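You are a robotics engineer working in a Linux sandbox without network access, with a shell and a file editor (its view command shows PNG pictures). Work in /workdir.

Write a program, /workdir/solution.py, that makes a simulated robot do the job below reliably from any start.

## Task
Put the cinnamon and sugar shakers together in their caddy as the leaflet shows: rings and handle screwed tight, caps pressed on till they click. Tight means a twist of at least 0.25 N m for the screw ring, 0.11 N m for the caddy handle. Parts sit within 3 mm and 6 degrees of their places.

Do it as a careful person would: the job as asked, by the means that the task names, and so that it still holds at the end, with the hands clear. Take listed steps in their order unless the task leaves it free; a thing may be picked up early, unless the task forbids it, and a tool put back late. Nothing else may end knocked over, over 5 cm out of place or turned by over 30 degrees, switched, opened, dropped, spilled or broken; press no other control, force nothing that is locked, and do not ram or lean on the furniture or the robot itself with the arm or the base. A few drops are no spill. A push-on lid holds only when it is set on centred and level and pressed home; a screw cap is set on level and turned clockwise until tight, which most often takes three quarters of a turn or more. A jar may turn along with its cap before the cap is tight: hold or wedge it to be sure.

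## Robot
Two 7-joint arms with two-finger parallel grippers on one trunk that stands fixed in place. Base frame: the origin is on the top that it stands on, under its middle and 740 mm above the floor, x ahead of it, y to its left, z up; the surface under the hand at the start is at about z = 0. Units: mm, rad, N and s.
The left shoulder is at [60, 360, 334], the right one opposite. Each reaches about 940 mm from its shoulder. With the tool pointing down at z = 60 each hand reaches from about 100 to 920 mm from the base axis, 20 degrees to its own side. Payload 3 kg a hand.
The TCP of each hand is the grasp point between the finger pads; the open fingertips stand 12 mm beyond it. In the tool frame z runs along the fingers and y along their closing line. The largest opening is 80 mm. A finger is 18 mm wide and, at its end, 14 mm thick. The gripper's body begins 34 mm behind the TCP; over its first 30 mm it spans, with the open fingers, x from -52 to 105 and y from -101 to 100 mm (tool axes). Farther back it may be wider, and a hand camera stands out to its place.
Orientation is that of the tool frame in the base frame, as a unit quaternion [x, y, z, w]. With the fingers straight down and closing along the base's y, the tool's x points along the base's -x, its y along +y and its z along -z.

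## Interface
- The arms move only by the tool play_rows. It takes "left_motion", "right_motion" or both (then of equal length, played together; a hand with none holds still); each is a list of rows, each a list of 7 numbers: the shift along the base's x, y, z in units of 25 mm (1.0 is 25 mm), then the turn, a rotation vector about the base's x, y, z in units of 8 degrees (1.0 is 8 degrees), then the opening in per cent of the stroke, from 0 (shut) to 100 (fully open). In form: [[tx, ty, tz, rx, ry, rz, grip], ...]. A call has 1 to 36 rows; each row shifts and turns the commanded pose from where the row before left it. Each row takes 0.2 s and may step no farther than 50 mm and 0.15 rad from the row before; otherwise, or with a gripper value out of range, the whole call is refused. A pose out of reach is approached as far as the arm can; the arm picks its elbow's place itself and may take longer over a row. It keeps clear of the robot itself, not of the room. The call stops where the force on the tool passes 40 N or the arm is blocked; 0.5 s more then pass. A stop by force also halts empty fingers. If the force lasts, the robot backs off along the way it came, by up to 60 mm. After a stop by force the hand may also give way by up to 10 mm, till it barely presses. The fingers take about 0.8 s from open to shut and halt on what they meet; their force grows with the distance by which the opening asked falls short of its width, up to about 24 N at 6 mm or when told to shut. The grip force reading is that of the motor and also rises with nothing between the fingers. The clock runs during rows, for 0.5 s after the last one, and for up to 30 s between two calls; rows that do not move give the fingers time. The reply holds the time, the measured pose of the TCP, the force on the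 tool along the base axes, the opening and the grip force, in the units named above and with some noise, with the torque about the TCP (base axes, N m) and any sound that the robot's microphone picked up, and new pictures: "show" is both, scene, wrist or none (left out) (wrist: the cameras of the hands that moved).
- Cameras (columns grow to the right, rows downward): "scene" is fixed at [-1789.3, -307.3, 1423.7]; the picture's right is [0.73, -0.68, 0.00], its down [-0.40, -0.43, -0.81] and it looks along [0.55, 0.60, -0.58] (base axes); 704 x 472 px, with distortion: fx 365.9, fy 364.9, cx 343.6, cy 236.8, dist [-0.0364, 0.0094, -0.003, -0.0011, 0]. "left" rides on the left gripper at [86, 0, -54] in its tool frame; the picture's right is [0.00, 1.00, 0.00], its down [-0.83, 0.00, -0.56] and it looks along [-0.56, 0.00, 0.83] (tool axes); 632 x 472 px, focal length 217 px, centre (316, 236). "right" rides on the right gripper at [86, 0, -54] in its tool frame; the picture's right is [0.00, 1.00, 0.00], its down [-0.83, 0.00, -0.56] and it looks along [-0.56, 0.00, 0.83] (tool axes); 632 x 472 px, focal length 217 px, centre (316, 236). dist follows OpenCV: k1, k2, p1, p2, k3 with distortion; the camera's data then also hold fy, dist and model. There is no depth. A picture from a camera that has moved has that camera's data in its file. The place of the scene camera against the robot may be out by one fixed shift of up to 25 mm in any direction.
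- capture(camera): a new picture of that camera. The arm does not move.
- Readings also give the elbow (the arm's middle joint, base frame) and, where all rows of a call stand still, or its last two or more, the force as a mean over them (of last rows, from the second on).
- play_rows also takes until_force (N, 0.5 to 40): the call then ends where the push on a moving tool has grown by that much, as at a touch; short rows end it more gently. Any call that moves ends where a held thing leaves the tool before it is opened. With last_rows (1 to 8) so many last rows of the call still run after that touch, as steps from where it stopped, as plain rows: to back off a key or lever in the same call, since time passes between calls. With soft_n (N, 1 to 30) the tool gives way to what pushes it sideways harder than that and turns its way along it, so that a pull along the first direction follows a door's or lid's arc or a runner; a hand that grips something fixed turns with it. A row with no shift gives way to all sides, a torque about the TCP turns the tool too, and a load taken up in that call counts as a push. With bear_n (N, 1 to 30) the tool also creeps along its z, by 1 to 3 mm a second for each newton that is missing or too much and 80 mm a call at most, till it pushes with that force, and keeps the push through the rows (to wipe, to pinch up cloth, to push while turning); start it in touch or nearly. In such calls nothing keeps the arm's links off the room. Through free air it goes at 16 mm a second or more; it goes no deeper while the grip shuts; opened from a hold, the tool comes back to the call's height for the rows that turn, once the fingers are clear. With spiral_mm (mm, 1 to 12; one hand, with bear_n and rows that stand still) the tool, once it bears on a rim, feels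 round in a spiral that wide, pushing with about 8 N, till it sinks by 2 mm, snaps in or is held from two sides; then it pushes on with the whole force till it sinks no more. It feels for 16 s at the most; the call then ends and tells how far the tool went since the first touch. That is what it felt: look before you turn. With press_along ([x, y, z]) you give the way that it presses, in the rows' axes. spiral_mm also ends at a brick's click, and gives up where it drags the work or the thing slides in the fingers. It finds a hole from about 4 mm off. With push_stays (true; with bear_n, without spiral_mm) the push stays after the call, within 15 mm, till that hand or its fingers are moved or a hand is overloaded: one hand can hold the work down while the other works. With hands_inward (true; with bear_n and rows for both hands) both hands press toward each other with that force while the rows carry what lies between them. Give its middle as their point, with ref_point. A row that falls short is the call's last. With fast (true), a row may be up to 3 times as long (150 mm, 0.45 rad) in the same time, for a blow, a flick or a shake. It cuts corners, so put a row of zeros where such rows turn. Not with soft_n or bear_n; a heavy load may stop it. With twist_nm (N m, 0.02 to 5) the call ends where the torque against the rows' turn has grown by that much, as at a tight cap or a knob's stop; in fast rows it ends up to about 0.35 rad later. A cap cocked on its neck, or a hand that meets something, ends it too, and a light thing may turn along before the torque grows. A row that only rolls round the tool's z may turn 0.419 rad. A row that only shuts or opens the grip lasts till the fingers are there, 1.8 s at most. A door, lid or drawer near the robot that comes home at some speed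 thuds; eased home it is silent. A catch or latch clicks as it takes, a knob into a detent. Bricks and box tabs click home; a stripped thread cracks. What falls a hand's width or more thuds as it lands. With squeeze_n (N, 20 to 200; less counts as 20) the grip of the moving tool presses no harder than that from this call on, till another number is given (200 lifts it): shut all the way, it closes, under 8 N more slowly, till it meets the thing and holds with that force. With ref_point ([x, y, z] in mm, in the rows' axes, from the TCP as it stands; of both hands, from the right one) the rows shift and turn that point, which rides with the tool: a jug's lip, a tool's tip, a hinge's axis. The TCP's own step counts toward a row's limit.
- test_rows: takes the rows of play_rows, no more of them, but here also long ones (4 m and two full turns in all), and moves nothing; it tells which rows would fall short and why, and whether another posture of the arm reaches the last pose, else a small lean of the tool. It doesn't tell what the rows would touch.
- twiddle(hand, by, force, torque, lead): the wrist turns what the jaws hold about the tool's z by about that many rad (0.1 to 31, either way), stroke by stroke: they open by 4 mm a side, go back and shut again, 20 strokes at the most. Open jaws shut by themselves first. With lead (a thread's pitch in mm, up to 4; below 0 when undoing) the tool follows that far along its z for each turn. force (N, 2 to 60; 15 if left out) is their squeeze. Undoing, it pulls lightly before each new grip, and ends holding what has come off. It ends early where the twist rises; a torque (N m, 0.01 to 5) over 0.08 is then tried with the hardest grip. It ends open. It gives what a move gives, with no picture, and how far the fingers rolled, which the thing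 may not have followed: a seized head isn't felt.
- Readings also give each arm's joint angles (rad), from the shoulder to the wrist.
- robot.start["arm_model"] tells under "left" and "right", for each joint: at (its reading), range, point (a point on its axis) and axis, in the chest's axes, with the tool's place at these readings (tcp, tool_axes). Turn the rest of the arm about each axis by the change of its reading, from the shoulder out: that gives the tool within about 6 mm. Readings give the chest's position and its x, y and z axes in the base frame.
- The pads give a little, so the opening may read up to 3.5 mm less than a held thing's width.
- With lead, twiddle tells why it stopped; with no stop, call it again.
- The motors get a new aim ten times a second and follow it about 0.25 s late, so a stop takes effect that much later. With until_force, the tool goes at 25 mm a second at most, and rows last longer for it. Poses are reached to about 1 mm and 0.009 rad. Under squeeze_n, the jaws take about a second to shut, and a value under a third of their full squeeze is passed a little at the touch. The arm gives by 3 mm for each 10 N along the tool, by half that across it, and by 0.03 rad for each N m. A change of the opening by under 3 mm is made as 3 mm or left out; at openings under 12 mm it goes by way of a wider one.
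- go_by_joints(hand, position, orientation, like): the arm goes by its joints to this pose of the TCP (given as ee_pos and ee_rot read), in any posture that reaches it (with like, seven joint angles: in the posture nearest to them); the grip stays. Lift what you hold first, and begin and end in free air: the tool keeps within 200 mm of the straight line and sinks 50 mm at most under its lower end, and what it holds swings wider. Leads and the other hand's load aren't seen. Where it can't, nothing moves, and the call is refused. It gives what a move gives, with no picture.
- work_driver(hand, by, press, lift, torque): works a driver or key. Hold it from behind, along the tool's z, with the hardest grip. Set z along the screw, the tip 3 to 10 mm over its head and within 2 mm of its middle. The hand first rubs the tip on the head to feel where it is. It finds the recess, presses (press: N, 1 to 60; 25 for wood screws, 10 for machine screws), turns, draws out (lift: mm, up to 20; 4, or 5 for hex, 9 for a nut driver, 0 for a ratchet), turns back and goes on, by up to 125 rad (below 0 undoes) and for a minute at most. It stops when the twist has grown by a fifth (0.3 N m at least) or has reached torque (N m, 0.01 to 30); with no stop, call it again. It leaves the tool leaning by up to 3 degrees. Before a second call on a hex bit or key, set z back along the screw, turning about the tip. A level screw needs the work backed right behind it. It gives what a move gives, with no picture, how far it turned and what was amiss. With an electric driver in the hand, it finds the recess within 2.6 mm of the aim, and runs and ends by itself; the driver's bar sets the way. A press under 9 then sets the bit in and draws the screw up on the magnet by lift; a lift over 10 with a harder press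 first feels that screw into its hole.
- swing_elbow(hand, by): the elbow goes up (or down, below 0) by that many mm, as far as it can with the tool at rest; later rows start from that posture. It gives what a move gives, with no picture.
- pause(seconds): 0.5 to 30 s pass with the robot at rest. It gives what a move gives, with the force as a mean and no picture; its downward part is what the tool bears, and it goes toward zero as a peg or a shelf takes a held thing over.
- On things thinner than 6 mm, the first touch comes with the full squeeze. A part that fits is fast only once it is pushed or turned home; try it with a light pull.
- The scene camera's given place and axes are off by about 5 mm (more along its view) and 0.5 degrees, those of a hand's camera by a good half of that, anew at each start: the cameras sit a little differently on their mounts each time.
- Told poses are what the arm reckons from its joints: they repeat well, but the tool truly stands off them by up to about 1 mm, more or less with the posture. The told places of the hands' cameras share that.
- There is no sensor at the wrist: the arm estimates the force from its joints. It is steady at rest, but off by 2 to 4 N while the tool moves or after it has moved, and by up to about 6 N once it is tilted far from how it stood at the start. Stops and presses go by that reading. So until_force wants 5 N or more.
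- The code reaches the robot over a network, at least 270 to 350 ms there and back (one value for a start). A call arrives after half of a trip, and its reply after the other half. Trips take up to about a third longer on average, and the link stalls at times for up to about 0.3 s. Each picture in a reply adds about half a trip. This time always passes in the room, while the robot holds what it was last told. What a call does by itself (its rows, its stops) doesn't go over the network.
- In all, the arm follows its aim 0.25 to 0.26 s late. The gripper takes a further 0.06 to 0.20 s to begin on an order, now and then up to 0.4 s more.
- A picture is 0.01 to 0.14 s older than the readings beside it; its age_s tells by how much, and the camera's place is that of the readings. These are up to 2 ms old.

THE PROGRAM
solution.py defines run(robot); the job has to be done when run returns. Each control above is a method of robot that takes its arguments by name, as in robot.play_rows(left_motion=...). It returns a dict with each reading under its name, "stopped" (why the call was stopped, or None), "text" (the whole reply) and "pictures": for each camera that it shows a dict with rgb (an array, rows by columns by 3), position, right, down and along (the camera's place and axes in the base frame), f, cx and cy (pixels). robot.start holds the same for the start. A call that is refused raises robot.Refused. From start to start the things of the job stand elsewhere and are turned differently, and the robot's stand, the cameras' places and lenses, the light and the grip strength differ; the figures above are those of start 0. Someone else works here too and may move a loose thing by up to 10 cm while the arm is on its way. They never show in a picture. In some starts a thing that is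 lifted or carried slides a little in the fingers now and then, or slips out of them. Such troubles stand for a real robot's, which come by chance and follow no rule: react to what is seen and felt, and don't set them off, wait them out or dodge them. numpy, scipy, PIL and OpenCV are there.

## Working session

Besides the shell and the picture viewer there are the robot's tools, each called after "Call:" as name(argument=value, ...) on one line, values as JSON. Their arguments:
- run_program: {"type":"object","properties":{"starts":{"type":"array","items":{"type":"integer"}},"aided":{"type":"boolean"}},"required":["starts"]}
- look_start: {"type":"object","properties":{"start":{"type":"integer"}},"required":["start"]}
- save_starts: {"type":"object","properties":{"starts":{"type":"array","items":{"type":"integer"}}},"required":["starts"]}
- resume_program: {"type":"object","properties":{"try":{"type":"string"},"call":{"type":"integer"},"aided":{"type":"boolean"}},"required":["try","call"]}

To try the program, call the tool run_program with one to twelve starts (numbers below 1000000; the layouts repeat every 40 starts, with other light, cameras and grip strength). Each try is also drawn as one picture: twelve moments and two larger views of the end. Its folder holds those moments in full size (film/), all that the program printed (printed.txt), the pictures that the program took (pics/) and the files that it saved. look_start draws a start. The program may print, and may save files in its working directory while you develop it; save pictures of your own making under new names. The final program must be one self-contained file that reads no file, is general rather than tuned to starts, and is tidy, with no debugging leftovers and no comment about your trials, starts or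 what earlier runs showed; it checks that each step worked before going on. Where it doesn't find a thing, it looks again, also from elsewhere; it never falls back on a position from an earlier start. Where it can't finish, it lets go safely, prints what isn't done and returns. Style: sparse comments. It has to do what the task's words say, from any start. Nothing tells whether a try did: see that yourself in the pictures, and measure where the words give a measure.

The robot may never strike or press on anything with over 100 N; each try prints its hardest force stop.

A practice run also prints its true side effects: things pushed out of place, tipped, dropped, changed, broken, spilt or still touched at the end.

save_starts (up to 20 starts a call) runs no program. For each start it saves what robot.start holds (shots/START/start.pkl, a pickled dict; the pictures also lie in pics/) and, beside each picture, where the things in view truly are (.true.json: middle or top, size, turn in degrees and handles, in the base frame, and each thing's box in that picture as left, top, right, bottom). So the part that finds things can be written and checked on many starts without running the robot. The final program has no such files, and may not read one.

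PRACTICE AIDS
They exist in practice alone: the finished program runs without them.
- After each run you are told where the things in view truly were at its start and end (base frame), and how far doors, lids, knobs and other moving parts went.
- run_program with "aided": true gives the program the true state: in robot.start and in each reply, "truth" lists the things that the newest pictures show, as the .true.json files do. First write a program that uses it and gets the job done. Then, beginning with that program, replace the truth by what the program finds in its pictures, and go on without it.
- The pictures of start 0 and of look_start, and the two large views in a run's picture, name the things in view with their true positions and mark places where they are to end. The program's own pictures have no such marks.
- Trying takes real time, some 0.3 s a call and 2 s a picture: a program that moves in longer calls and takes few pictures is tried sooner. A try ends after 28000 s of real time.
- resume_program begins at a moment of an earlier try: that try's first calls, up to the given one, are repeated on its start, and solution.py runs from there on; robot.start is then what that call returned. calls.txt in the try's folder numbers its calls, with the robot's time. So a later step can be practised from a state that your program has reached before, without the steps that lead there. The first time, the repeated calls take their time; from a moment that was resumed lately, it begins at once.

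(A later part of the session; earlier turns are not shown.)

Call:
run_program(starts=[191,194,195,196,197,198,199,166,181,182], aided=true)

```text
start 191: the program ran to its end; ended at 1180 s after 529 calls; force stops 0; side effects: none; picture: runs/047_start191/film.png
truly, at the start (base frame, mm): shaker caddy middle [368.0, 363.0, 19.0], turned -143.0 degrees; cinnamon shaker middle [262.0, 612.0, 41.0], turned -152.0 degrees; gold sieve middle [165.0, 720.0, 12.0], turned -119.0 degrees; sugar shaker middle [382.0, 617.0, 41.0], turned -71.0 degrees; silver sieve middle [315.0, 512.0, 12.0], turned 82.0 degrees; screw ring middle [395.0, 156.0, 7.0], turned 21.0 degrees; brown cap middle [181.0, 162.0, 8.0], turned 6.0 degrees; screw ring middle [129.0, 501.0, 7.0], turned -179.0 degrees; white cap middle [272.0, 694.0, 8.0], turned 142.0 degrees; caddy handle middle [377.0, 742.0, 77.0], turned 66.0 degrees; candied cherry middle [373.0, 4.0, 14.0], turned 20.0 degrees; candied orange middle [374.0, -63.0, 12.0], turned -15.0 degrees; fruit dish middle [317.0, -30.0, 6.0], turned -90.0 degrees; handle holder middle [377.0, 742.0, 15.0], turned -114.0 degrees
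truly, at the end (base frame, mm): shaker caddy middle [423.0, 160.0, 19.0], turned -56.0 degrees; cinnamon shaker middle [399.0, 198.0, 49.0], turned -44.0 degrees; sugar shaker middle [448.0, 123.0, 49.0], turned 42.0 degrees; screw ring middle [448.0, 123.0, 86.0], turned 12.0 degrees; brown cap middle [399.0, 198.0, 103.0], turned -7.0 degrees; screw ring middle [399.0, 198.0, 86.0], turned 131.0 degrees; white cap middle [448.0, 123.0, 103.0], turned 49.0 degrees; caddy handle middle [423.0, 160.0, 98.0], turned -8.0 degrees; handle holder middle [377.0, 742.0, 15.0], turned -114.0 degrees; paper crown middle [302.0, -675.0, 20.0], turned -90.0 degrees
Trying again with the caddy: it slipped out of the fingers
Trying again with the first ring: it slipped out of the fingers
Trying again with the first ring: the jaws missed the first ring and stand 0 mm apart
Trying again with the white cap: it slipped out of the fingers
The shakers stand assembled in their caddy.

start 194: the program ran to its end; ended at 779 s after 382 calls; force stops 0; side effects: none; picture: runs/047_start194/film.png
truly, at the start (base frame, mm): shaker caddy middle [274.0, -100.0, 19.0], turned -78.0 degrees; cinnamon shaker middle [253.0, -276.0, 41.0], turned 69.0 degrees; gold sieve middle [378.0, 294.0, 12.0], turned -86.0 degrees; sugar shaker middle [393.0, 83.0, 41.0], turned 180.0 degrees; silver sieve middle [394.0, -78.0, 12.0], turned 127.0 degrees; screw ring middle [188.0, 112.0, 7.0], turned 24.0 degrees; brown cap middle [402.0, -154.0, 8.0], turned -13.0 degrees; screw ring middle [316.0, 167.0, 7.0], turned -151.0 degrees; white cap middle [183.0, 260.0, 8.0], turned -144.0 degrees; caddy handle middle [221.0, 353.0, 77.0], turned 86.0 degrees; leaflet middle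 [582.0, 42.0, 133.0], turned -87.0 degrees; candied cherry middle [373.0, -495.0, 14.0], turned 20.0 degrees; handle holder middle [221.0, 353.0, 15.0], turned -94.0 degrees; candied orange middle [374.0, -563.0, 12.0], turned -15.0 degrees; fruit dish middle [317.0, -530.0, 6.0], turned -90.0 degrees; candied orange middle [261.0, -497.0, 12.0], turned 18.0 degrees
truly, at the end (base frame, mm): shaker caddy middle [320.0, -40.0, 19.0], turned -120.0 degrees; cinnamon shaker middle [343.0, -2.0, 49.0], turned 0.0 degrees; gold sieve middle [297.0, -78.0, 95.0], turned 79.0 degrees; sugar shaker middle [297.0, -78.0, 49.0], turned -22.0 degrees; screw ring middle [343.0, -2.0, 86.0], turned -1.0 degrees; brown cap middle [344.0, -2.0, 102.0], turned -9.0 degrees; screw ring middle [297.0, -78.0, 86.0], turned -170.0 degrees; white cap middle [183.0, 260.0, 8.0], turned -144.0 degrees; caddy handle middle [221.0, 353.0, 77.0], turned 86.0 degrees; leaflet middle [623.0, -780.0, 133.0], turned -90.0 degrees
Trying again: the brown cap has not clicked
Trying again: the brown cap has not clicked
Not finished: the brown cap has not clicked

start 195: the program ran to its end; ended at 953 s after 419 calls; force stops 0; side effects: none; picture: runs/047_start195/film.png
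truly, at the start (base frame, mm): shaker caddy middle [361.0, -157.0, 19.0], turned 155.0 degrees; cinnamon shaker middle [309.0, -277.0, 41.0], turned -130.0 degrees; gold sieve middle [184.0, 114.0, 12.0], turned 71.0 degrees; sugar shaker middle [351.0, 56.0, 41.0], turned 106.0 degrees; silver sieve middle [437.0, 16.0, 12.0], turned -66.0 degrees; screw ring middle [211.0, -100.0, 7.0], turned -144.0 degrees; brown cap middle [174.0, -255.0, 8.0], turned -32.0 degrees; screw ring middle [258.0, 3.0, 7.0], turned -95.0 degrees; white cap middle [337.0, 375.0, 8.0], turned -153.0 degrees; caddy handle middle [340.0, 250.0, 77.0], turned 91.0 degrees; leaflet middle [590.0, -30.0, 133.0], turned -92.0 degrees; handle holder middle [340.0, 250.0, 15.0], turned -89.0 degrees
truly, at the end (base frame, mm): shaker caddy middle [339.0, -100.0, 19.0], turned -139.0 degrees; cinnamon shaker middle [373.0, -70.0, 49.0], turned 95.0 degrees; sugar shaker middle [306.0, -129.0, 49.0], turned -85.0 degrees; screw ring middle [373.0, -70.0, 86.0], turned -130.0 degrees; brown cap middle [373.0, -71.0, 103.0], turned 144.0 degrees; screw ring middle [306.0, -129.0, 86.0], turned -97.0 degrees; white cap middle [306.0, -129.0, 103.0], turned 128.0 degrees; caddy handle middle [339.0, -100.0, 98.0], turned 97.0 degrees; leaflet middle [623.0, -780.0, 133.0], turned -90.0 degrees
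The shakers stand assembled in their caddy.

start 196: the program ran to its end; ended at 1013 s after 459 calls; force stops 0; side effects: none; picture: runs/047_start196/film.png
truly, at the start (base frame, mm): shaker caddy middle [359.0, -17.0, 19.0], turned 12.0 degrees; cinnamon shaker middle [373.0, -231.0, 41.0], turned -7.0 degrees; gold sieve middle [381.0, -116.0, 12.0], turned 97.0 degrees; sugar shaker middle [99.0, 219.0, 41.0], turned -163.0 degrees; silver sieve middle [208.0, -30.0, 12.0], turned -102.0 degrees; screw ring middle [165.0, 62.0, 7.0], turned -172.0 degrees; brown cap middle [194.0, -153.0, 8.0], turned 26.0 degrees; screw ring middle [289.0, 185.0, 7.0], turned -172.0 degrees; white cap middle [264.0, 102.0, 8.0], turned -23.0 degrees; caddy handle middle [218.0, 284.0, 77.0], turned 86.0 degrees; leaflet middle [597.0, -104.0, 133.0], turned -85.0 degrees; candied cherry middle [373.0, -496.0, 14.0], turned 20.0 degrees; candied cherry middle [317.0, -499.0, 14.0], turned -1.0 degrees; candied orange middle [374.0, -563.0, 12.0], turned -15.0 degrees; fruit dish middle [317.0, -530.0, 6.0], turned -90.0 degrees; candied pumpkin strip middle [319.0, -562.0, 11.0], turned 9.0 degrees
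truly, at the end (base frame, mm): shaker caddy middle [319.0, -40.0, 19.0], turned 61.0 degrees; cinnamon shaker middle [297.0, -79.0, 49.0], turned 169.0 degrees; sugar shaker middle [342.0, -2.0, 49.0], turned 127.0 degrees; screw ring middle [297.0, -79.0, 86.0], turned -177.0 degrees; brown cap middle [297.0, -79.0, 103.0], turned 42.0 degrees; screw ring middle [342.0, -2.0, 86.0], turned -173.0 degrees; white cap middle [342.0, -2.0, 103.0], turned -35.0 degrees; caddy handle middle [319.0, -40.0, 98.0], turned 146.0 degrees; leaflet middle [623.0, -780.0, 133.0], turned -90.0 degrees
Trying again with the silver sieve: the jaws missed the silver sieve and stand 0 mm apart
The shakers stand assembled in their caddy.

start 197: the program ran to its end; ended at 993 s after 441 calls; force stops 0; side effects: none; picture: runs/047_start197/film.png
truly, at the start (base frame, mm): shaker caddy middle [292.0, -10.0, 19.0], turned -90.0 degrees; cinnamon shaker middle [448.0, -56.0, 41.0], turned 1.0 degrees; gold sieve middle [184.0, -13.0, 12.0], turned -1.0 degrees; sugar shaker middle [376.0, 160.0, 41.0], turned 3.0 degrees; silver sieve middle [324.0, -174.0, 12.0], turned 177.0 degrees; screw ring middle [220.0, -242.0, 7.0], turned 59.0 degrees; brown cap middle [134.0, -127.0, 8.0], turned 81.0 degrees; screw ring middle [437.0, 24.0, 7.0], turned 180.0 degrees; white cap middle [273.0, 163.0, 8.0], turned 76.0 degrees; caddy handle middle [388.0, 293.0, 77.0], turned 65.0 degrees; leaflet middle [617.0, 38.0, 133.0], turned -90.0 degrees; handle holder middle [388.0, 293.0, 15.0], turned -115.0 degrees; candied cherry middle [373.0, -495.0, 14.0], turned 20.0 degrees; candied cherry middle [317.0, -498.0, 14.0], turned -1.0 degrees; candied orange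 middle [374.0, -563.0, 12.0], turned -15.0 degrees; fruit dish middle [317.0, -530.0, 6.0], turned -90.0 degrees
truly, at the end (base frame, mm): shaker caddy middle [322.0, -41.0, 19.0], turned -73.0 degrees; cinnamon shaker middle [308.0, 1.0, 49.0], turned 158.0 degrees; sugar shaker middle [335.0, -83.0, 49.0], turned 156.0 degrees; silver sieve middle [335.0, -83.0, 95.0], turned -8.0 degrees; screw ring middle [308.0, 1.0, 86.0], turned -149.0 degrees; brown cap middle [308.0, 1.0, 103.0], turned 94.0 degrees; screw ring middle [335.0, -83.0, 86.0], turned 152.0 degrees; white cap middle [335.0, -83.0, 103.0], turned 10.0 degrees; caddy handle middle [322.0, -41.0, 98.0], turned 38.0 degrees; leaflet middle [623.0, -780.0, 133.0], turned -90.0 degrees
The shakers stand assembled in their caddy.

start 198: the program ran to its end; ended at 940 s after 437 calls; force stops 0; side effects: none; picture: runs/047_start198/film.png
truly, at the start (base frame, mm): shaker caddy middle [304.0, 68.0, 19.0], turned 70.0 degrees; cinnamon shaker middle [403.0, -217.0, 41.0], turned -54.0 degrees; gold sieve middle [184.0, -243.0, 12.0], turned -21.0 degrees; sugar shaker middle [132.0, -18.0, 41.0], turned -125.0 degrees; silver sieve middle [397.0, -92.0, 12.0], turned 59.0 degrees; screw ring middle [275.0, -126.0, 7.0], turned -175.0 degrees; brown cap middle [439.0, -392.0, 8.0], turned -93.0 degrees; screw ring middle [435.0, 154.0, 7.0], turned 119.0 degrees; white cap middle [418.0, 54.0, 8.0], turned 13.0 degrees; caddy handle middle [170.0, 221.0, 77.0], turned 65.0 degrees; leaflet middle [597.0, -170.0, 133.0], turned -85.0 degrees; candied cherry middle [373.0, -595.0, 14.0], turned 20.0 degrees; candied cherry middle [317.0, -598.0, 14.0], turned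 -1.0 degrees; candied orange middle [374.0, -663.0, 12.0], turned -15.0 degrees; fruit dish middle [317.0, -630.0, 6.0], turned -90.0 degrees; candied pumpkin strip middle [319.0, -662.0, 11.0], turned 9.0 degrees
truly, at the end (base frame, mm): shaker caddy middle [341.0, 22.0, 19.0], turned 119.0 degrees; cinnamon shaker middle [362.0, -16.0, 49.0], turned 133.0 degrees; sugar shaker middle [320.0, 61.0, 49.0], turned 79.0 degrees; screw ring middle [320.0, 61.0, 86.0], turned -162.0 degrees; brown cap middle [362.0, -15.0, 103.0], turned -40.0 degrees; screw ring middle [362.0, -16.0, 86.0], turned 103.0 degrees; white cap middle [320.0, 61.0, 103.0], turned 9.0 degrees; caddy handle middle [419.0, -4.0, 25.0], turned -112.0 degrees; leaflet middle [623.0, -880.0, 133.0], turned -90.0 degrees; candied orange middle [374.0, -663.0, 12.0], turned -15.0 degrees; candied pumpkin strip middle [319.0, -662.0, 11.0], turned 9.0 degrees; candied cherry middle [373.0, -595.0, 14.0], turned 20.0 degrees
Not finished: the handle could not be brought to its place

start 199: the program ran to its end; ended at 1017 s after 471 calls; force stops 0; side effects: none; picture: runs/047_start199/film.png
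truly, at the start (base frame, mm): shaker caddy middle [143.0, 75.0, 19.0], turned 168.0 degrees; cinnamon shaker middle [449.0, -237.0, 41.0], turned -64.0 degrees; gold sieve middle [374.0, 107.0, 12.0], turned -29.0 degrees; sugar shaker middle [287.0, 83.0, 41.0], turned -107.0 degrees; silver sieve middle [231.0, -188.0, 12.0], turned 128.0 degrees; screw ring middle [286.0, -59.0, 7.0], turned 18.0 degrees; brown cap middle [430.0, -60.0, 8.0], turned 110.0 degrees; screw ring middle [334.0, -143.0, 7.0], turned 175.0 degrees; white cap middle [335.0, 246.0, 8.0], turned 37.0 degrees; caddy handle middle [229.0, 283.0, 77.0], turned 69.0 degrees; leaflet middle [582.0, 57.0, 133.0], turned -87.0 degrees
truly, at the end (base frame, mm): shaker caddy middle [320.0, 39.0, 19.0], turned 136.0 degrees; cinnamon shaker middle [351.0, 8.0, 49.0], turned 116.0 degrees; gold sieve middle [351.0, 8.0, 95.0], turned 125.0 degrees; sugar shaker middle [290.0, 70.0, 49.0], turned 65.0 degrees; silver sieve middle [290.0, 70.0, 95.0], turned -38.0 degrees; screw ring middle [290.0, 70.0, 86.0], turned 16.0 degrees; brown cap middle [351.0, 8.0, 103.0], turned 118.0 degrees; screw ring middle [351.0, 8.0, 86.0], turned 180.0 degrees; white cap middle [290.0, 70.0, 103.0], turned 14.0 degrees; caddy handle middle [320.0, 39.0, 98.0], turned 44.0 degrees; leaflet middle [623.0, -730.0, 133.0], turned -90.0 degrees
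The shakers stand assembled in their caddy.

start 166: the program ran to its end; ended at 948 s after 421 calls; force stops 0; side effects: none; picture: runs/047_start166/film.png
truly, at the start (base frame, mm): shaker caddy middle [180.0, -34.0, 19.0], turned 33.0 degrees; cinnamon shaker middle [427.0, -235.0, 41.0], turned 163.0 degrees; gold sieve middle [294.0, -154.0, 12.0], turned 87.0 degrees; sugar shaker middle [325.0, 108.0, 41.0], turned 72.0 degrees; silver sieve middle [211.0, -171.0, 12.0], turned 48.0 degrees; screw ring middle [140.0, -252.0, 7.0], turned 0.0 degrees; brown cap middle [232.0, -246.0, 8.0], turned -7.0 degrees; screw ring middle [432.0, 141.0, 7.0], turned -17.0 degrees; white cap middle [423.0, 241.0, 8.0], turned -157.0 degrees; caddy handle middle [373.0, 334.0, 77.0], turned 113.0 degrees; leaflet middle [598.0, -55.0, 133.0], turned -92.0 degrees; candied cherry middle [373.0, -495.0, 14.0], turned 20.0 degrees; candied orange middle [374.0, -563.0, 12.0], turned -15.0 degrees; candied cherry middle [317.0, -498.0, 14.0], turned -1.0 degrees; fruit dish middle [317.0, -530.0, 6.0], turned -90.0 degrees; candied pumpkin strip middle [319.0, -562.0, 11.0], turned 9.0 degrees
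truly, at the end (base frame, mm): shaker caddy middle [341.0, -41.0, 19.0], turned 141.0 degrees; cinnamon shaker middle [374.0, -71.0, 49.0], turned -8.0 degrees; sugar shaker middle [307.0, -15.0, 49.0], turned -112.0 degrees; silver sieve middle [308.0, -15.0, 95.0], turned -112.0 degrees; screw ring middle [374.0, -71.0, 86.0], turned -31.0 degrees; brown cap middle [374.0, -71.0, 103.0], turned 59.0 degrees; screw ring middle [307.0, -15.0, 86.0], turned -45.0 degrees; white cap middle [308.0, -15.0, 103.0], turned -161.0 degrees; caddy handle middle [341.0, -41.0, 98.0], turned 127.0 degrees; leaflet middle [623.0, -780.0, 133.0], turned -90.0 degrees
The shakers stand assembled in their caddy.

start 181: the program ran to its end; ended at 962 s after 441 calls; force stops 0; side effects: none; picture: runs/047_start181/film.png
truly, at the start (base frame, mm): shaker caddy middle [321.0, 175.0, 19.0], turned -154.0 degrees; cinnamon shaker middle [256.0, 25.0, 41.0], turned -124.0 degrees; gold sieve middle [232.0, -113.0, 12.0], turned -105.0 degrees; sugar shaker middle [73.0, 108.0, 41.0], turned -129.0 degrees; silver sieve middle [358.0, -308.0, 12.0], turned 6.0 degrees; screw ring middle [322.0, -131.0, 7.0], turned -8.0 degrees; brown cap middle [172.0, -23.0, 8.0], turned 38.0 degrees; screw ring middle [158.0, 121.0, 7.0], turned 102.0 degrees; white cap middle [457.0, 297.0, 8.0], turned -100.0 degrees; caddy handle middle [225.0, 331.0, 77.0], turned 66.0 degrees; leaflet middle [554.0, -33.0, 133.0], turned -88.0 degrees; handle holder middle [225.0, 331.0, 15.0], turned -114.0 degrees
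truly, at the end (base frame, mm): shaker caddy middle [362.0, 61.0, 19.0], turned -81.0 degrees; cinnamon shaker middle [355.0, 105.0, 49.0], turned 55.0 degrees; sugar shaker middle [370.0, 17.0, 49.0], turned 7.0 degrees; screw ring middle [355.0, 105.0, 86.0], turned 14.0 degrees; brown cap middle [355.0, 105.0, 103.0], turned 23.0 degrees; screw ring middle [370.0, 17.0, 86.0], turned 111.0 degrees; white cap middle [370.0, 17.0, 103.0], turned -108.0 degrees; caddy handle middle [362.0, 61.0, 98.0], turned 33.0 degrees; leaflet middle [573.0, -730.0, 133.0], turned -90.0 degrees
The shakers stand assembled in their caddy.

start 182: the program ran to its end; ended at 1083 s after 487 calls; force stops 0; side effects: none; picture: runs/047_start182/film.png
truly, at the start (base frame, mm): shaker caddy middle [153.0, -39.0, 19.0], turned 52.0 degrees; cinnamon shaker middle [305.0, -422.0, 41.0], turned -65.0 degrees; gold sieve middle [152.0, 120.0, 12.0], turned 92.0 degrees; sugar shaker middle [343.0, 95.0, 41.0], turned 53.0 degrees; silver sieve middle [164.0, -212.0, 12.0], turned 175.0 degrees; screw ring middle [210.0, -347.0, 7.0], turned -62.0 degrees; brown cap middle [278.0, -144.0, 8.0], turned -73.0 degrees; screw ring middle [233.0, 129.0, 7.0], turned -63.0 degrees; white cap middle [361.0, 12.0, 8.0], turned -69.0 degrees; caddy handle middle [261.0, 224.0, 77.0], turned 94.0 degrees; leaflet middle [532.0, -74.0, 133.0], turned -93.0 degrees; handle holder middle [261.0, 224.0, 15.0], turned -86.0 degrees; candied cherry middle [323.0, -545.0, 14.0], turned 20.0 degrees
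truly, at the end (base frame, mm): shaker caddy middle [281.0, -101.0, 19.0], turned 64.0 degrees; cinnamon shaker middle [261.0, -141.0, 49.0], turned -169.0 degrees; sugar shaker middle [300.0, -62.0, 49.0], turned -130.0 degrees; screw ring middle [261.0, -141.0, 86.0], turned -115.0 degrees; brown cap middle [261.0, -142.0, 103.0], turned -72.0 degrees; screw ring middle [300.0, -62.0, 86.0], turned -75.0 degrees; white cap middle [300.0, -62.0, 103.0], turned -74.0 degrees; caddy handle middle [281.0, -101.0, 98.0], turned 152.0 degrees; leaflet middle [573.0, -830.0, 133.0], turned -90.0 degrees
Trying again with the caddy: the jaws missed the caddy and stand 0 mm apart
The shakers stand assembled in their caddy.
```

```bash
cd /workdir && ls && wc -l src/*.py && ls tries 2>/dev/null | tail -15
```

```text
__pycache__
dev
mk.sh
pics
res.sh
runs
shots
solution.py
src
start0
tab.py
   381 src/a_base.py
   444 src/b_eye.py
   138 src/c_hand.py
   480 src/d_plan.py
   231 src/e_look.py
   456 src/f_job.py
  2130 total
```

```bash
cd /workdir && cat src/f_job.py
```

```text
# ---------------------------------------------------------------- the job

class Job(Looker):
    @staticmethod
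    def seat(part, under):
        """The part as it is to stand on the other."""
        foot = np.r_[under.pos[:2], part.kind.seat]
        if part.kind is JAR:
            foot += (1 if part.name.startswith("sugar") else -1) * WELL_OFFSET * heading(under.yaw)
        return Thing(part.name, part.kind, foot, on=under)

    def goals(self, part, place, avoid):
        """Lists of ways to set the part down, the best first: in its place, stood up on the table, or as it lies."""
        direct = [[self.seat(part, place.on) if place.on else place]] if place else []
        if place and not part.pitch:
            return direct
        shapes = [part.righted(part.pos)] + [part] * bool(part.pitch)
        aside = [[replace(shape, pos=spot + shape.pos * UP) for spot in self.planner.free_spots(part, avoid)]
                 for shape in shapes]
        return direct + aside[1:] if part.kind is HANDLE else aside

    def approach(self, part, choices, failed):
        """Hover over the part in a stance from which it can be brought to one of the goals, the earlier lists first."""
        for goals, planner in product(choices, (self.planner, self.planner.thorough())):
            for goal in goals[:6 if planner is self.planner else 2]:
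                for _, take, put in islice(planner.transfers(part, goal), 16):
                    if sum(norm((take.pose - pose) * [1, 1, 1, 30, 30]) < 10 for pose in failed) > 1:
                        continue
                    way = planner.route(take, put, part, goal)
                    if (way and self.take_stance(take, backed(take.pose, 70.), jaw_widths(part)[1])
                            and take.hand.can_follow(take.pose, *way[:-1:len(way) // 10 + 1], way[-1], put.pose)):
                        return take, put, goal, way
        return None

    def bring(self, part, place=None, avoid=(), depth=0):
        """Take the part and set it in its place or, without one, aside. A fallen part is stood up first."""
        detours, failed = depth, []
        for _ in range(20):
            self.find_lost()
            choices, upright = self.goals(part, place, avoid), not part.pitch
            try:
                plan = self.approach(part, choices, failed)
                if not plan:
                    detours += 1
                    if detours > 5 or not choices[0] or not self.make_way(part, choices[0][0], depth + 1):
                        break
                elif self.grasp(part, plan[0]) and self.deliver(part, *plan[1:]) and (upright or part.on):
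                    return
            except Trouble as trouble:
                print(f"Trying again with the {part.name}: {trouble}")
                failed += [hand.load.taken if hand.load else hand.pose for hand in self.hands]
                self.recover()
        raise Trouble(f"the {part.name} could not be brought to its place")

    def make_way(self, part, goal, depth):
        """Do something about a part that cannot be brought to the goal from where it is; False if nothing helps."""
        if self.clear_for(part, goal, depth):
            return True
        if goal.on and part.kind is not HANDLE:
            self.bring(part, depth=depth)
            return True
        return not part.on and self.drag_out(part)

    def clear_for(self, part, goal, depth):
        """Move the loose parts aside that keep the hand from bringing this one to the goal."""
        bare = self.planner.without([t for t in self.planner.loose() if t is not part])
        options = []
        for cost, take, put in bare.transfers(part, goal):
            poses = np.array([take.pose, put.pose, backed(take.pose, 40.)])
            points = placed(hand_points(jaw_widths(part)[1]), poses).reshape(-1, 3)
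            in_way = self.planner.in_way(points, part)
            if in_way:
                options.append((cost + 6 * len(in_way), in_way, points))
        _, in_way, points = min(options, key=first_item, default=(0, [], None))
        for thing in in_way:
            self.bring(thing, avoid=np.vstack([points, goal.pos + goal.outline()]), depth=depth)
        return bool(in_way)

    def drag_out(self, part):
        """Slide a part out of a corner where no hand can take it properly."""
        for stance, end, opening in self.planner.thorough().drags(part):
            hand, expected = stance.hand, part.pos
            if self.take_stance(stance, backed(stance.pose, 70.), opening):
                if self.spot(hand, part) and norm(part.pos - expected) < 6:
                    self.reach_in(hand, moved(stance.pose, part.pos - expected))
                    hand.jaws(0)
                    hand.move(moved(end, part.pos - expected), step=5)
                    part.pos = (expected + hand.pose[:3] - stance.pose[:3]) * [1, 1, 0]
                    self.let_go(hand, opening)
                    self.spot(hand, part)
                return True
        return False

    @staticmethod
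    def reach_in(hand, pose):
        """Go the last stretch along the fingers, gently."""
        hand.travel(backed(pose, 45.))
        if (hand.move(pose, step=5, until_force=8) and hand.move(pose, step=2, until_force=8)
                and norm(hand.tcp - pose[:3]) > 2):
            raise Trouble("the fingers met something on their way")

    @staticmethod
    def close_on(hand, name, width):
        if abs(hand.jaws(0) + 1 - width) > 3.5:
            raise Trouble(f"the jaws missed the {name} and stand {hand.opening:.0f} mm apart")

    @staticmethod
    def let_go(hand, opening):
        hand.jaws(opening)
        hand.move(backed(hand.pose, 70.), step=18)

    def grasp(self, part, take):
        """Look once more, then close the jaws on the part; False if it has gone elsewhere."""
        hand, expected = take.hand, copy(part)
        if not self.spot(hand, part) or part.pitch != expected.pitch:
            return False
        width, opening = jaw_widths(part)
        shift = np.subtract(*[self.planner.grip_point(thing, take.pose[4]) for thing in (part, expected)])
        turned = wrap(part.yaw - expected.yaw) if part.kind.block or part.lying else 0.
        pose = moved(take.pose, shift, turned)
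        if (norm(shift) > 12 or abs(turned) > .15 or not self.planner.thorough().is_clear(
                take, [backed(pose, 70.), pose], opening, skip=self.planner.tower(part) + [part])):
            return False
        self.reach_in(hand, pose)
        self.close_on(hand, part.name, width)
        hand.settle(1)
        hand.load = Load.of(part, hand.pose)
        part.on = None
        return True

    @staticmethod
    def unload(hand, goal):
        """Note that the part has left the hand: into a seat, if it was over one, or else onto the table."""
        load, part, hand.load = hand.load, hand.load.part, None
        landed = load.landed(hand.pose)
        part.pos, part.yaw, part.pitch = landed.pos, landed.yaw, landed.pitch
        for place in (load.origin, goal):
            if place.on and norm((part.pos - place.pos)[:2]) < 15:
                part.pos, part.pitch, part.on = place.pos.copy(), 0., place.on

    def check_load(self, hand, goal):
        """Keep track of the part in hand, and make sure that it is still there."""
        part = hand.load.part
        part.pos = hand.tcp + hand.tool @ hand.load.foot
        if hand.opening < .8 * jaw_widths(hand.load.origin)[0] - 2:
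            self.unload(hand, goal)
            self.lost.append(part)
            raise Trouble("it slipped out of the fingers")

    def carry(self, hand, goal, *poses, step=24):
        stopped = hand.move(*poses, step=step, turn=.1)
        self.check_load(hand, goal)
        if stopped or norm(hand.tcp - poses[-1][:3]) > 15:
            raise Trouble(stopped or "the way is out of reach")

    def deliver(self, part, put, goal, way):
        """Carry the part along the way and set it down; True if it is then seen to stand there."""
        hand, under = put.hand, goal.on
        self.carry(hand, goal, np.r_[hand.pose[:2], way[0][2:]], step=10)
        self.carry(hand, goal, *way[1:])
        for _ in range(3):
            if under:
                part.pitch = 0.
                if not self.inspect(hand, under) or norm(self.seat(part, under).pos - goal.pos) > 15:
                    break
                goal = self.seat(part, under)
            if self.lower(hand, goal, put.pose):
                self.release(hand, goal)
                return self.spot(hand, part) and (not under or norm(part.pos - self.seat(part, under).pos) < 6)
            self.carry(hand, goal, np.r_[hand.pose[:2], max(way[-1][2], hand.pose[2] + 20), hand.pose[3:]], step=12)
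            self.carry(hand, goal, np.r_[way[-1][:2], hand.pose[2:]], step=12)
        self.lost.append(under)
        raise Trouble(f"it finds no seat on the {under.name}")

    @staticmethod
    def touch_down(hand, pose, enough):
        """Sink toward the pose till the load touches; twice, should it stop above that height."""
        for _ in range(2):
            if hand.tcp[2] > enough:
                hand.move(pose, step=1.6, until_force=6, free=False)
                log("touch", hand.tcp - pose[:3])

    def lower(self, hand, goal, stance_pose):
        """Lower the load until it touches; True if it is then in its seat."""
        kind, pose = goal.kind, hand.load.pose(goal.pos, *stance_pose[3:])
        entry = kind.entry if goal.on else 6
        above = np.r_[pose[:2], max(hand.pose[2], pose[2] + entry + 7), pose[3:]]
        self.carry(hand, goal, above, step=14)
        hand.settle(1)
        hand.move(above, moved(pose, (entry + 6) * UP), step=4, until_force=8, free=False)
        self.check_load(hand, goal)
        caught = pose[2] + min(entry / 2, 4.5)
        pose[2] = min(pose[2], Load.of(hand.load.origin, hand.load.taken).pose(goal.pos, *pose[3:])[2])
        if goal.on and kind is HANDLE:
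            return self.slip_over_stud(hand, goal, pose, caught + 1)
        self.touch_down(hand, moved(pose, -6 * UP), caught)
        self.check_load(hand, goal)
        if goal.on and hand.tcp[2] > caught:
            hand.still(3, bear_n=8, spiral_mm=4, press_along=[0, 0, -1])
            hand.settle(1)
            log("felt", hand.tcp - pose[:3])
            self.check_load(hand, goal)
        return not goal.on or pose[2] - 3 < hand.tcp[2] < caught

    def slip_over_stud(self, hand, goal, pose, caught):
        """Tap the handle's foot on the stud, at places round about, till it sinks over it."""
        self.touch_down(hand, moved(pose, -.5 * UP), pose[2] + 1.5)
        top = hand.tcp[2]
        for shift in np.vstack([circle(1.1 * lap, 0, 6 * lap) for lap in (1, 2, 3, 4)]):
            self.check_load(hand, goal)
            if hand.tcp[2] < max(caught, top - 5):
                return True
            over = np.r_[pose[:2] + shift[:2], top + 3, pose[3:]]
            hand.move(np.r_[hand.pose[:2], over[2:]], over, step=5, free=False)
            self.touch_down(hand, moved(over, -10 * UP), top + 1)
            if hand.tcp[2] < top - 2:
                self.touch_down(hand, moved(over, -10 * UP), top - 6)
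        return False

    def release(self, hand, goal):
        part, opening = hand.load.part, jaw_widths(hand.load.origin)[1]
        self.unload(hand, goal)
        self.let_go(hand, opening)
        if part.kind.rests and not part.on and not part.pitch:
            self.unsure.add(part)

    def put_back(self, hand):
        """Return the part in hand to where it was taken from."""
        load, origin = hand.load, hand.load.origin
        start, end = moved(hand.pose, 30 * UP), moved(load.pose(origin.pos, *load.taken[3:]), (origin.lift + 10) * UP)
        way = self.planner.thorough().carry(Stance(hand, hand.pose, hand.q), start, end, end, load)
        self.carry(hand, origin, *(way or [start, raised(hand, start, 300)[0], raised(hand, end, 300)[0], end]))
        self.lower(hand, origin, load.taken)
        self.release(hand, origin)
        self.spot(hand, load.part)

    def recover(self):
        """Set down whatever is held and draw the hands back, the one that lies flat last."""
        for hand in sorted(self.hands, key=lambda hand: hand.pose[4]):
            try:
                if hand.load:
                    return self.put_back(hand)
            except Trouble:
                if hand.load:
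                    hand.move(moved(hand.pose, -hand.pose[2] * UP), step=4, until_force=6)
                    self.lost.append(hand.load.part)
                    return self.release(hand, hand.load.origin)
            if hand.pose[2] < 200:
                hand.jaws(max(hand.grip, hand.opening + 16))
                hand.move(moved(hand.pose, 70 * UP) if hand.pose[4] > 1.1 else backed(hand.pose, 70.), step=18)

    def persist(self, step, *things):
        for tries_left in (2, 1, 0):
            try:
                self.find_lost()
                return step(*things)
            except Trouble as trouble:
                if not tries_left:
                    raise
                print(f"Trying again: {trouble}")
                self.recover()

    def place_caddy(self):
        """Both hands need room round the shakers later; move the caddy while it is empty."""
        caddy = self.things["caddy"]
        for _ in range(3):
            if self.planner.station_cost(caddy) + max(0, -caddy.pos[1] - 220) / 10 < 11:
                return
            stations = self.planner.stations(caddy)
            if not stations:
                return
            station, in_way = stations[0]
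            outline = station.pos + 1.3 * station.outline()
            for thing in in_way:
                self.bring(thing, avoid=outline)
            self.bring(caddy, station)

    def hover(self, stances, part, opening):
        """Take the first of the stances that can be reached, short of the part; returns it, and its pose as seen from there."""
        for stance in stances[:12]:
            if self.take_stance(stance, backed(stance.pose, 70.), opening):
                expected = part.pos
                if not self.spot(stance.hand, part) or norm(part.pos - expected) > 12:
                    raise Trouble(f"the {part.name} is not where it was")
                return stance, moved(stance.pose, part.pos - expected)
        raise Trouble(f"no hand can get at the {part.name}")

    def run_down(self, ring):
        """Spin the ring down its thread with one hand, till the shaker turns along."""
        runs = [run for planner in (self.planner, self.planner.thorough(YAW_STEP))
                for run in islice(planner.sweeps(ring, planner.tower(ring)), 5)]
        stance, start = self.hover([run[0] for run in runs], ring, 68.)
        hand, run = stance.hand, next(run for run in runs if run[0] is stance)
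        window, turned = run[0].pose[3] - run[-1].pose[3], 0.
        self.reach_in(hand, start)
        while turned < rad(640):
            top = moved(start, -min(4.5, RING_PITCH * turned / (2 * np.pi)) * UP)
            hand.travel(top, turn=.145)
            self.close_on(hand, ring.name, RING.width)
            hand.move(moved(top, -1.5 * UP), moved(top, -(1.5 + RING_PITCH * window / (2 * np.pi)) * UP, -window),
                      twist_nm=.5, free=False)
            turned += max(top[3] - hand.pose[3], rad(30))
            log("stroke", np.degrees(top[3] - hand.pose[3]).round(), hand.read("ft_torque"))
            hand.jaws(68)
        self.let_go(hand, 68)
        ring.pos[2] = RING_HOME
        if not self.spot(hand, ring):
            raise Trouble("the ring does not sit on its shaker")

    def duets(self, jar, tower):
        """Ways to hold the shaker and turn its ring: as things stand, with loose parts moved aside, and close to things."""
        yield from islice(self.planner.duets(jar, tower), 4)
        close = self.planner.thorough()
        for _, hold, run in islice(close.without(close.loose()).duets(jar, tower), 1):
            points = placed(hand_points(72.), np.array([s.pose for s in (hold, *run)])).reshape(-1, 3)
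            for thing in self.planner.in_way(points):
                self.bring(thing, avoid=points)
        yield from islice(close.duets(jar, tower), 10)

    def tighten(self, ring):
        """Hold the shaker with one hand and turn its ring tight with the other."""
        tower = self.planner.tower(ring)
        jar = next(t for t in tower if t.kind is JAR)
        for _, hold, run in self.duets(jar, tower):
            holder, turner = hold.hand, run[0].hand
            if not self.take_stance(hold, moved(hold.pose, 70 * UP), 76.):
                continue
            if holder.move(hold.pose, step=5, until_force=9):
                holder.move(hold.pose, step=3, until_force=9)
            if (norm(holder.tcp - hold.pose[:3]) < 3
                    and self.take_stance(run[0], backed(run[0].pose, 70.), 70., tower, hold)):
                break
            holder.travel(moved(holder.pose, 70 * UP), step=18)
        else:
            raise Trouble("no room for both hands at the shaker")
        if turner.move(run[0].pose, step=5, until_force=9):
            turner.move(run[0].pose, step=3, until_force=9)
        self.close_on(holder, jar.name, JAR.width)
        tight = self.twist(ring, holder, turner, run)
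        holder.jaws(76)
        turner.travel(backed(turner.pose, 70.), step=18)
        self.withdraw(turner, hold)
        self.park(turner)
        holder.travel(moved(holder.pose, 70 * UP), step=18)
        if not tight:
            raise Trouble("the ring does not come tight")

    def twist(self, ring, holder, turner, run):
        """Turn stroke by stroke; True once both arms have borne the twist of a tight ring."""
        def strain():
            return np.array([-holder.read("ft_torque")[2], turner.read("ft_torque")[2]])

        proof = 0
        for _ in range(50):
            turner.travel(run[0].pose)
            self.close_on(turner, ring.name, RING.width)
            slack, twists = strain(), [-1, -1, -1]
            stopped = turner.move(run[-1].pose, turn=.02, twist_nm=.4, free=False)
            log("turn", np.degrees(run[0].pose[3] - turner.pose[3]).round(1), strain() - slack, bool(stopped))
            while stopped and turner.pose[3] > run[-1].pose[3] and max(twists[:-2]) - .03 < twists[-1] < .5:
                turner.move(moved(turner.pose, yaw=-rad(1.2)), free=False)
                twists.append((strain() - slack).mean())
                log("more", strain() - slack)
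            borne = strain()
            turner.jaws(68)
            borne -= strain()
            log("released", borne)
            proof += int(borne.min() > .25 and borne.mean() > .3) + int(borne.min() > .32 and borne.mean() > .38)
            if proof > 1:
                return True
        return False

    def upright_stances(self, point, opening, skip):
        stances = [stance for hand in self.hands for stance in self.planner.stances(hand, point, [0], opening, skip)]
        return sorted(stances, key=lambda s: s.cost + abs(s.q[6] + .8) + 3 * (s.hand.pose[2] > 300))

    def press(self, cap):
        """Push the cap home with the closed fingertips."""
        stance, pose = self.hover(self.upright_stances(cap.pos + 28 * UP, 0., self.planner.tower(cap)), cap, 60.)
        hand = stance.hand
        hand.jaws(0)
        hand.travel(moved(pose, 9 * UP), step=18)
        hand.move(moved(pose, -5 * UP), step=1.6, until_force=6, free=False)
        for depth in (6, 3, 3, 2):
            stopped = hand.move(moved(hand.pose, -depth * UP), step=1.5, free=False)
            log("press", hand.tcp, hand.read("wrist_force"), [h.heard_click for h in self.hands])
            if stopped or any(h.heard_click for h in self.hands):
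                break
        hand.travel(moved(pose, 70 * UP), step=18)
        hand.jaws(60)
        if not (self.spot(hand, cap) and any(h.heard_click for h in self.hands)):
            raise Trouble(f"the {cap.name} has not clicked")

    def screw_handle(self, handle):
        """Run the handle down, then turn it tight while pressing the caddy onto the table."""
        stance, pose = self.hover(self.upright_stances(handle.pos + KNOB_HEIGHT * UP, 48., [handle]), handle, 48.)
        hand = stance.hand
        self.reach_in(hand, pose)
        any(hand.twiddle(by=30, force=15, torque=.14, lead=HANDLE_PITCH) for _ in range(3))
        handle.pos[2], proof = HANDLE_HOME, 0
        for _ in range(8):
            hand.travel(np.r_[handle.pos + KNOB_HEIGHT * UP, pose[3:]])
            self.close_on(hand, handle.name, KNOB_WIDTH)
            hand.move(moved(hand.pose, -5 * UP), free=False)
            slack = hand.read("ft_torque")[2]
            for _ in range(5):
                if hand.read("ft_torque")[2] - slack < .3:
                    hand.move(moved(hand.pose, yaw=-rad(4)), free=False)
                    log("more", hand.read("ft_torque")[2] - slack, hand.read("wrist_force"))
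            borne = hand.read("ft_torque")[2]
            hand.jaws(48)
            log("released", borne - hand.read("ft_torque")[2])
            proof += borne - hand.read("ft_torque")[2] > .2
            if proof > 1:
                break
        self.let_go(hand, 48)
        if not self.spot(hand, handle) or proof < 2:
            raise Trouble("the handle does not come tight")

    def assemble(self):
        self.survey()
        self.persist(self.place_caddy)
        things, caddy = self.things, self.things["caddy"]
        tops = [caddy, caddy]
        for kind, names in PARTS.items():
            for side, name in enumerate(names):
                part = things[name]
                for hand in self.hands:
                    hand.heard_click = False
                self.bring(part, self.seat(part, tops[side]))
                tops[side] = part
                if kind is RING:
                    self.persist(self.run_down, part)
                elif kind is CAP:
                    self.persist(self.press, part)
            if kind is RING:
                for ring in tops:
                    self.persist(self.tighten, ring)
        self.bring(things["handle"], self.seat(things["handle"], caddy))
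        self.persist(self.screw_handle, things["handle"])


def run(robot):
    job = Job(robot)
    try:
        job.assemble()
        print("The shakers stand assembled in their caddy.")
    except Trouble as trouble:
        print(f"Not finished: {trouble}")
        with suppress(Trouble):
            job.recover()
    for hand in job.hands:
        with suppress(Trouble):
            job.park(hand)
```

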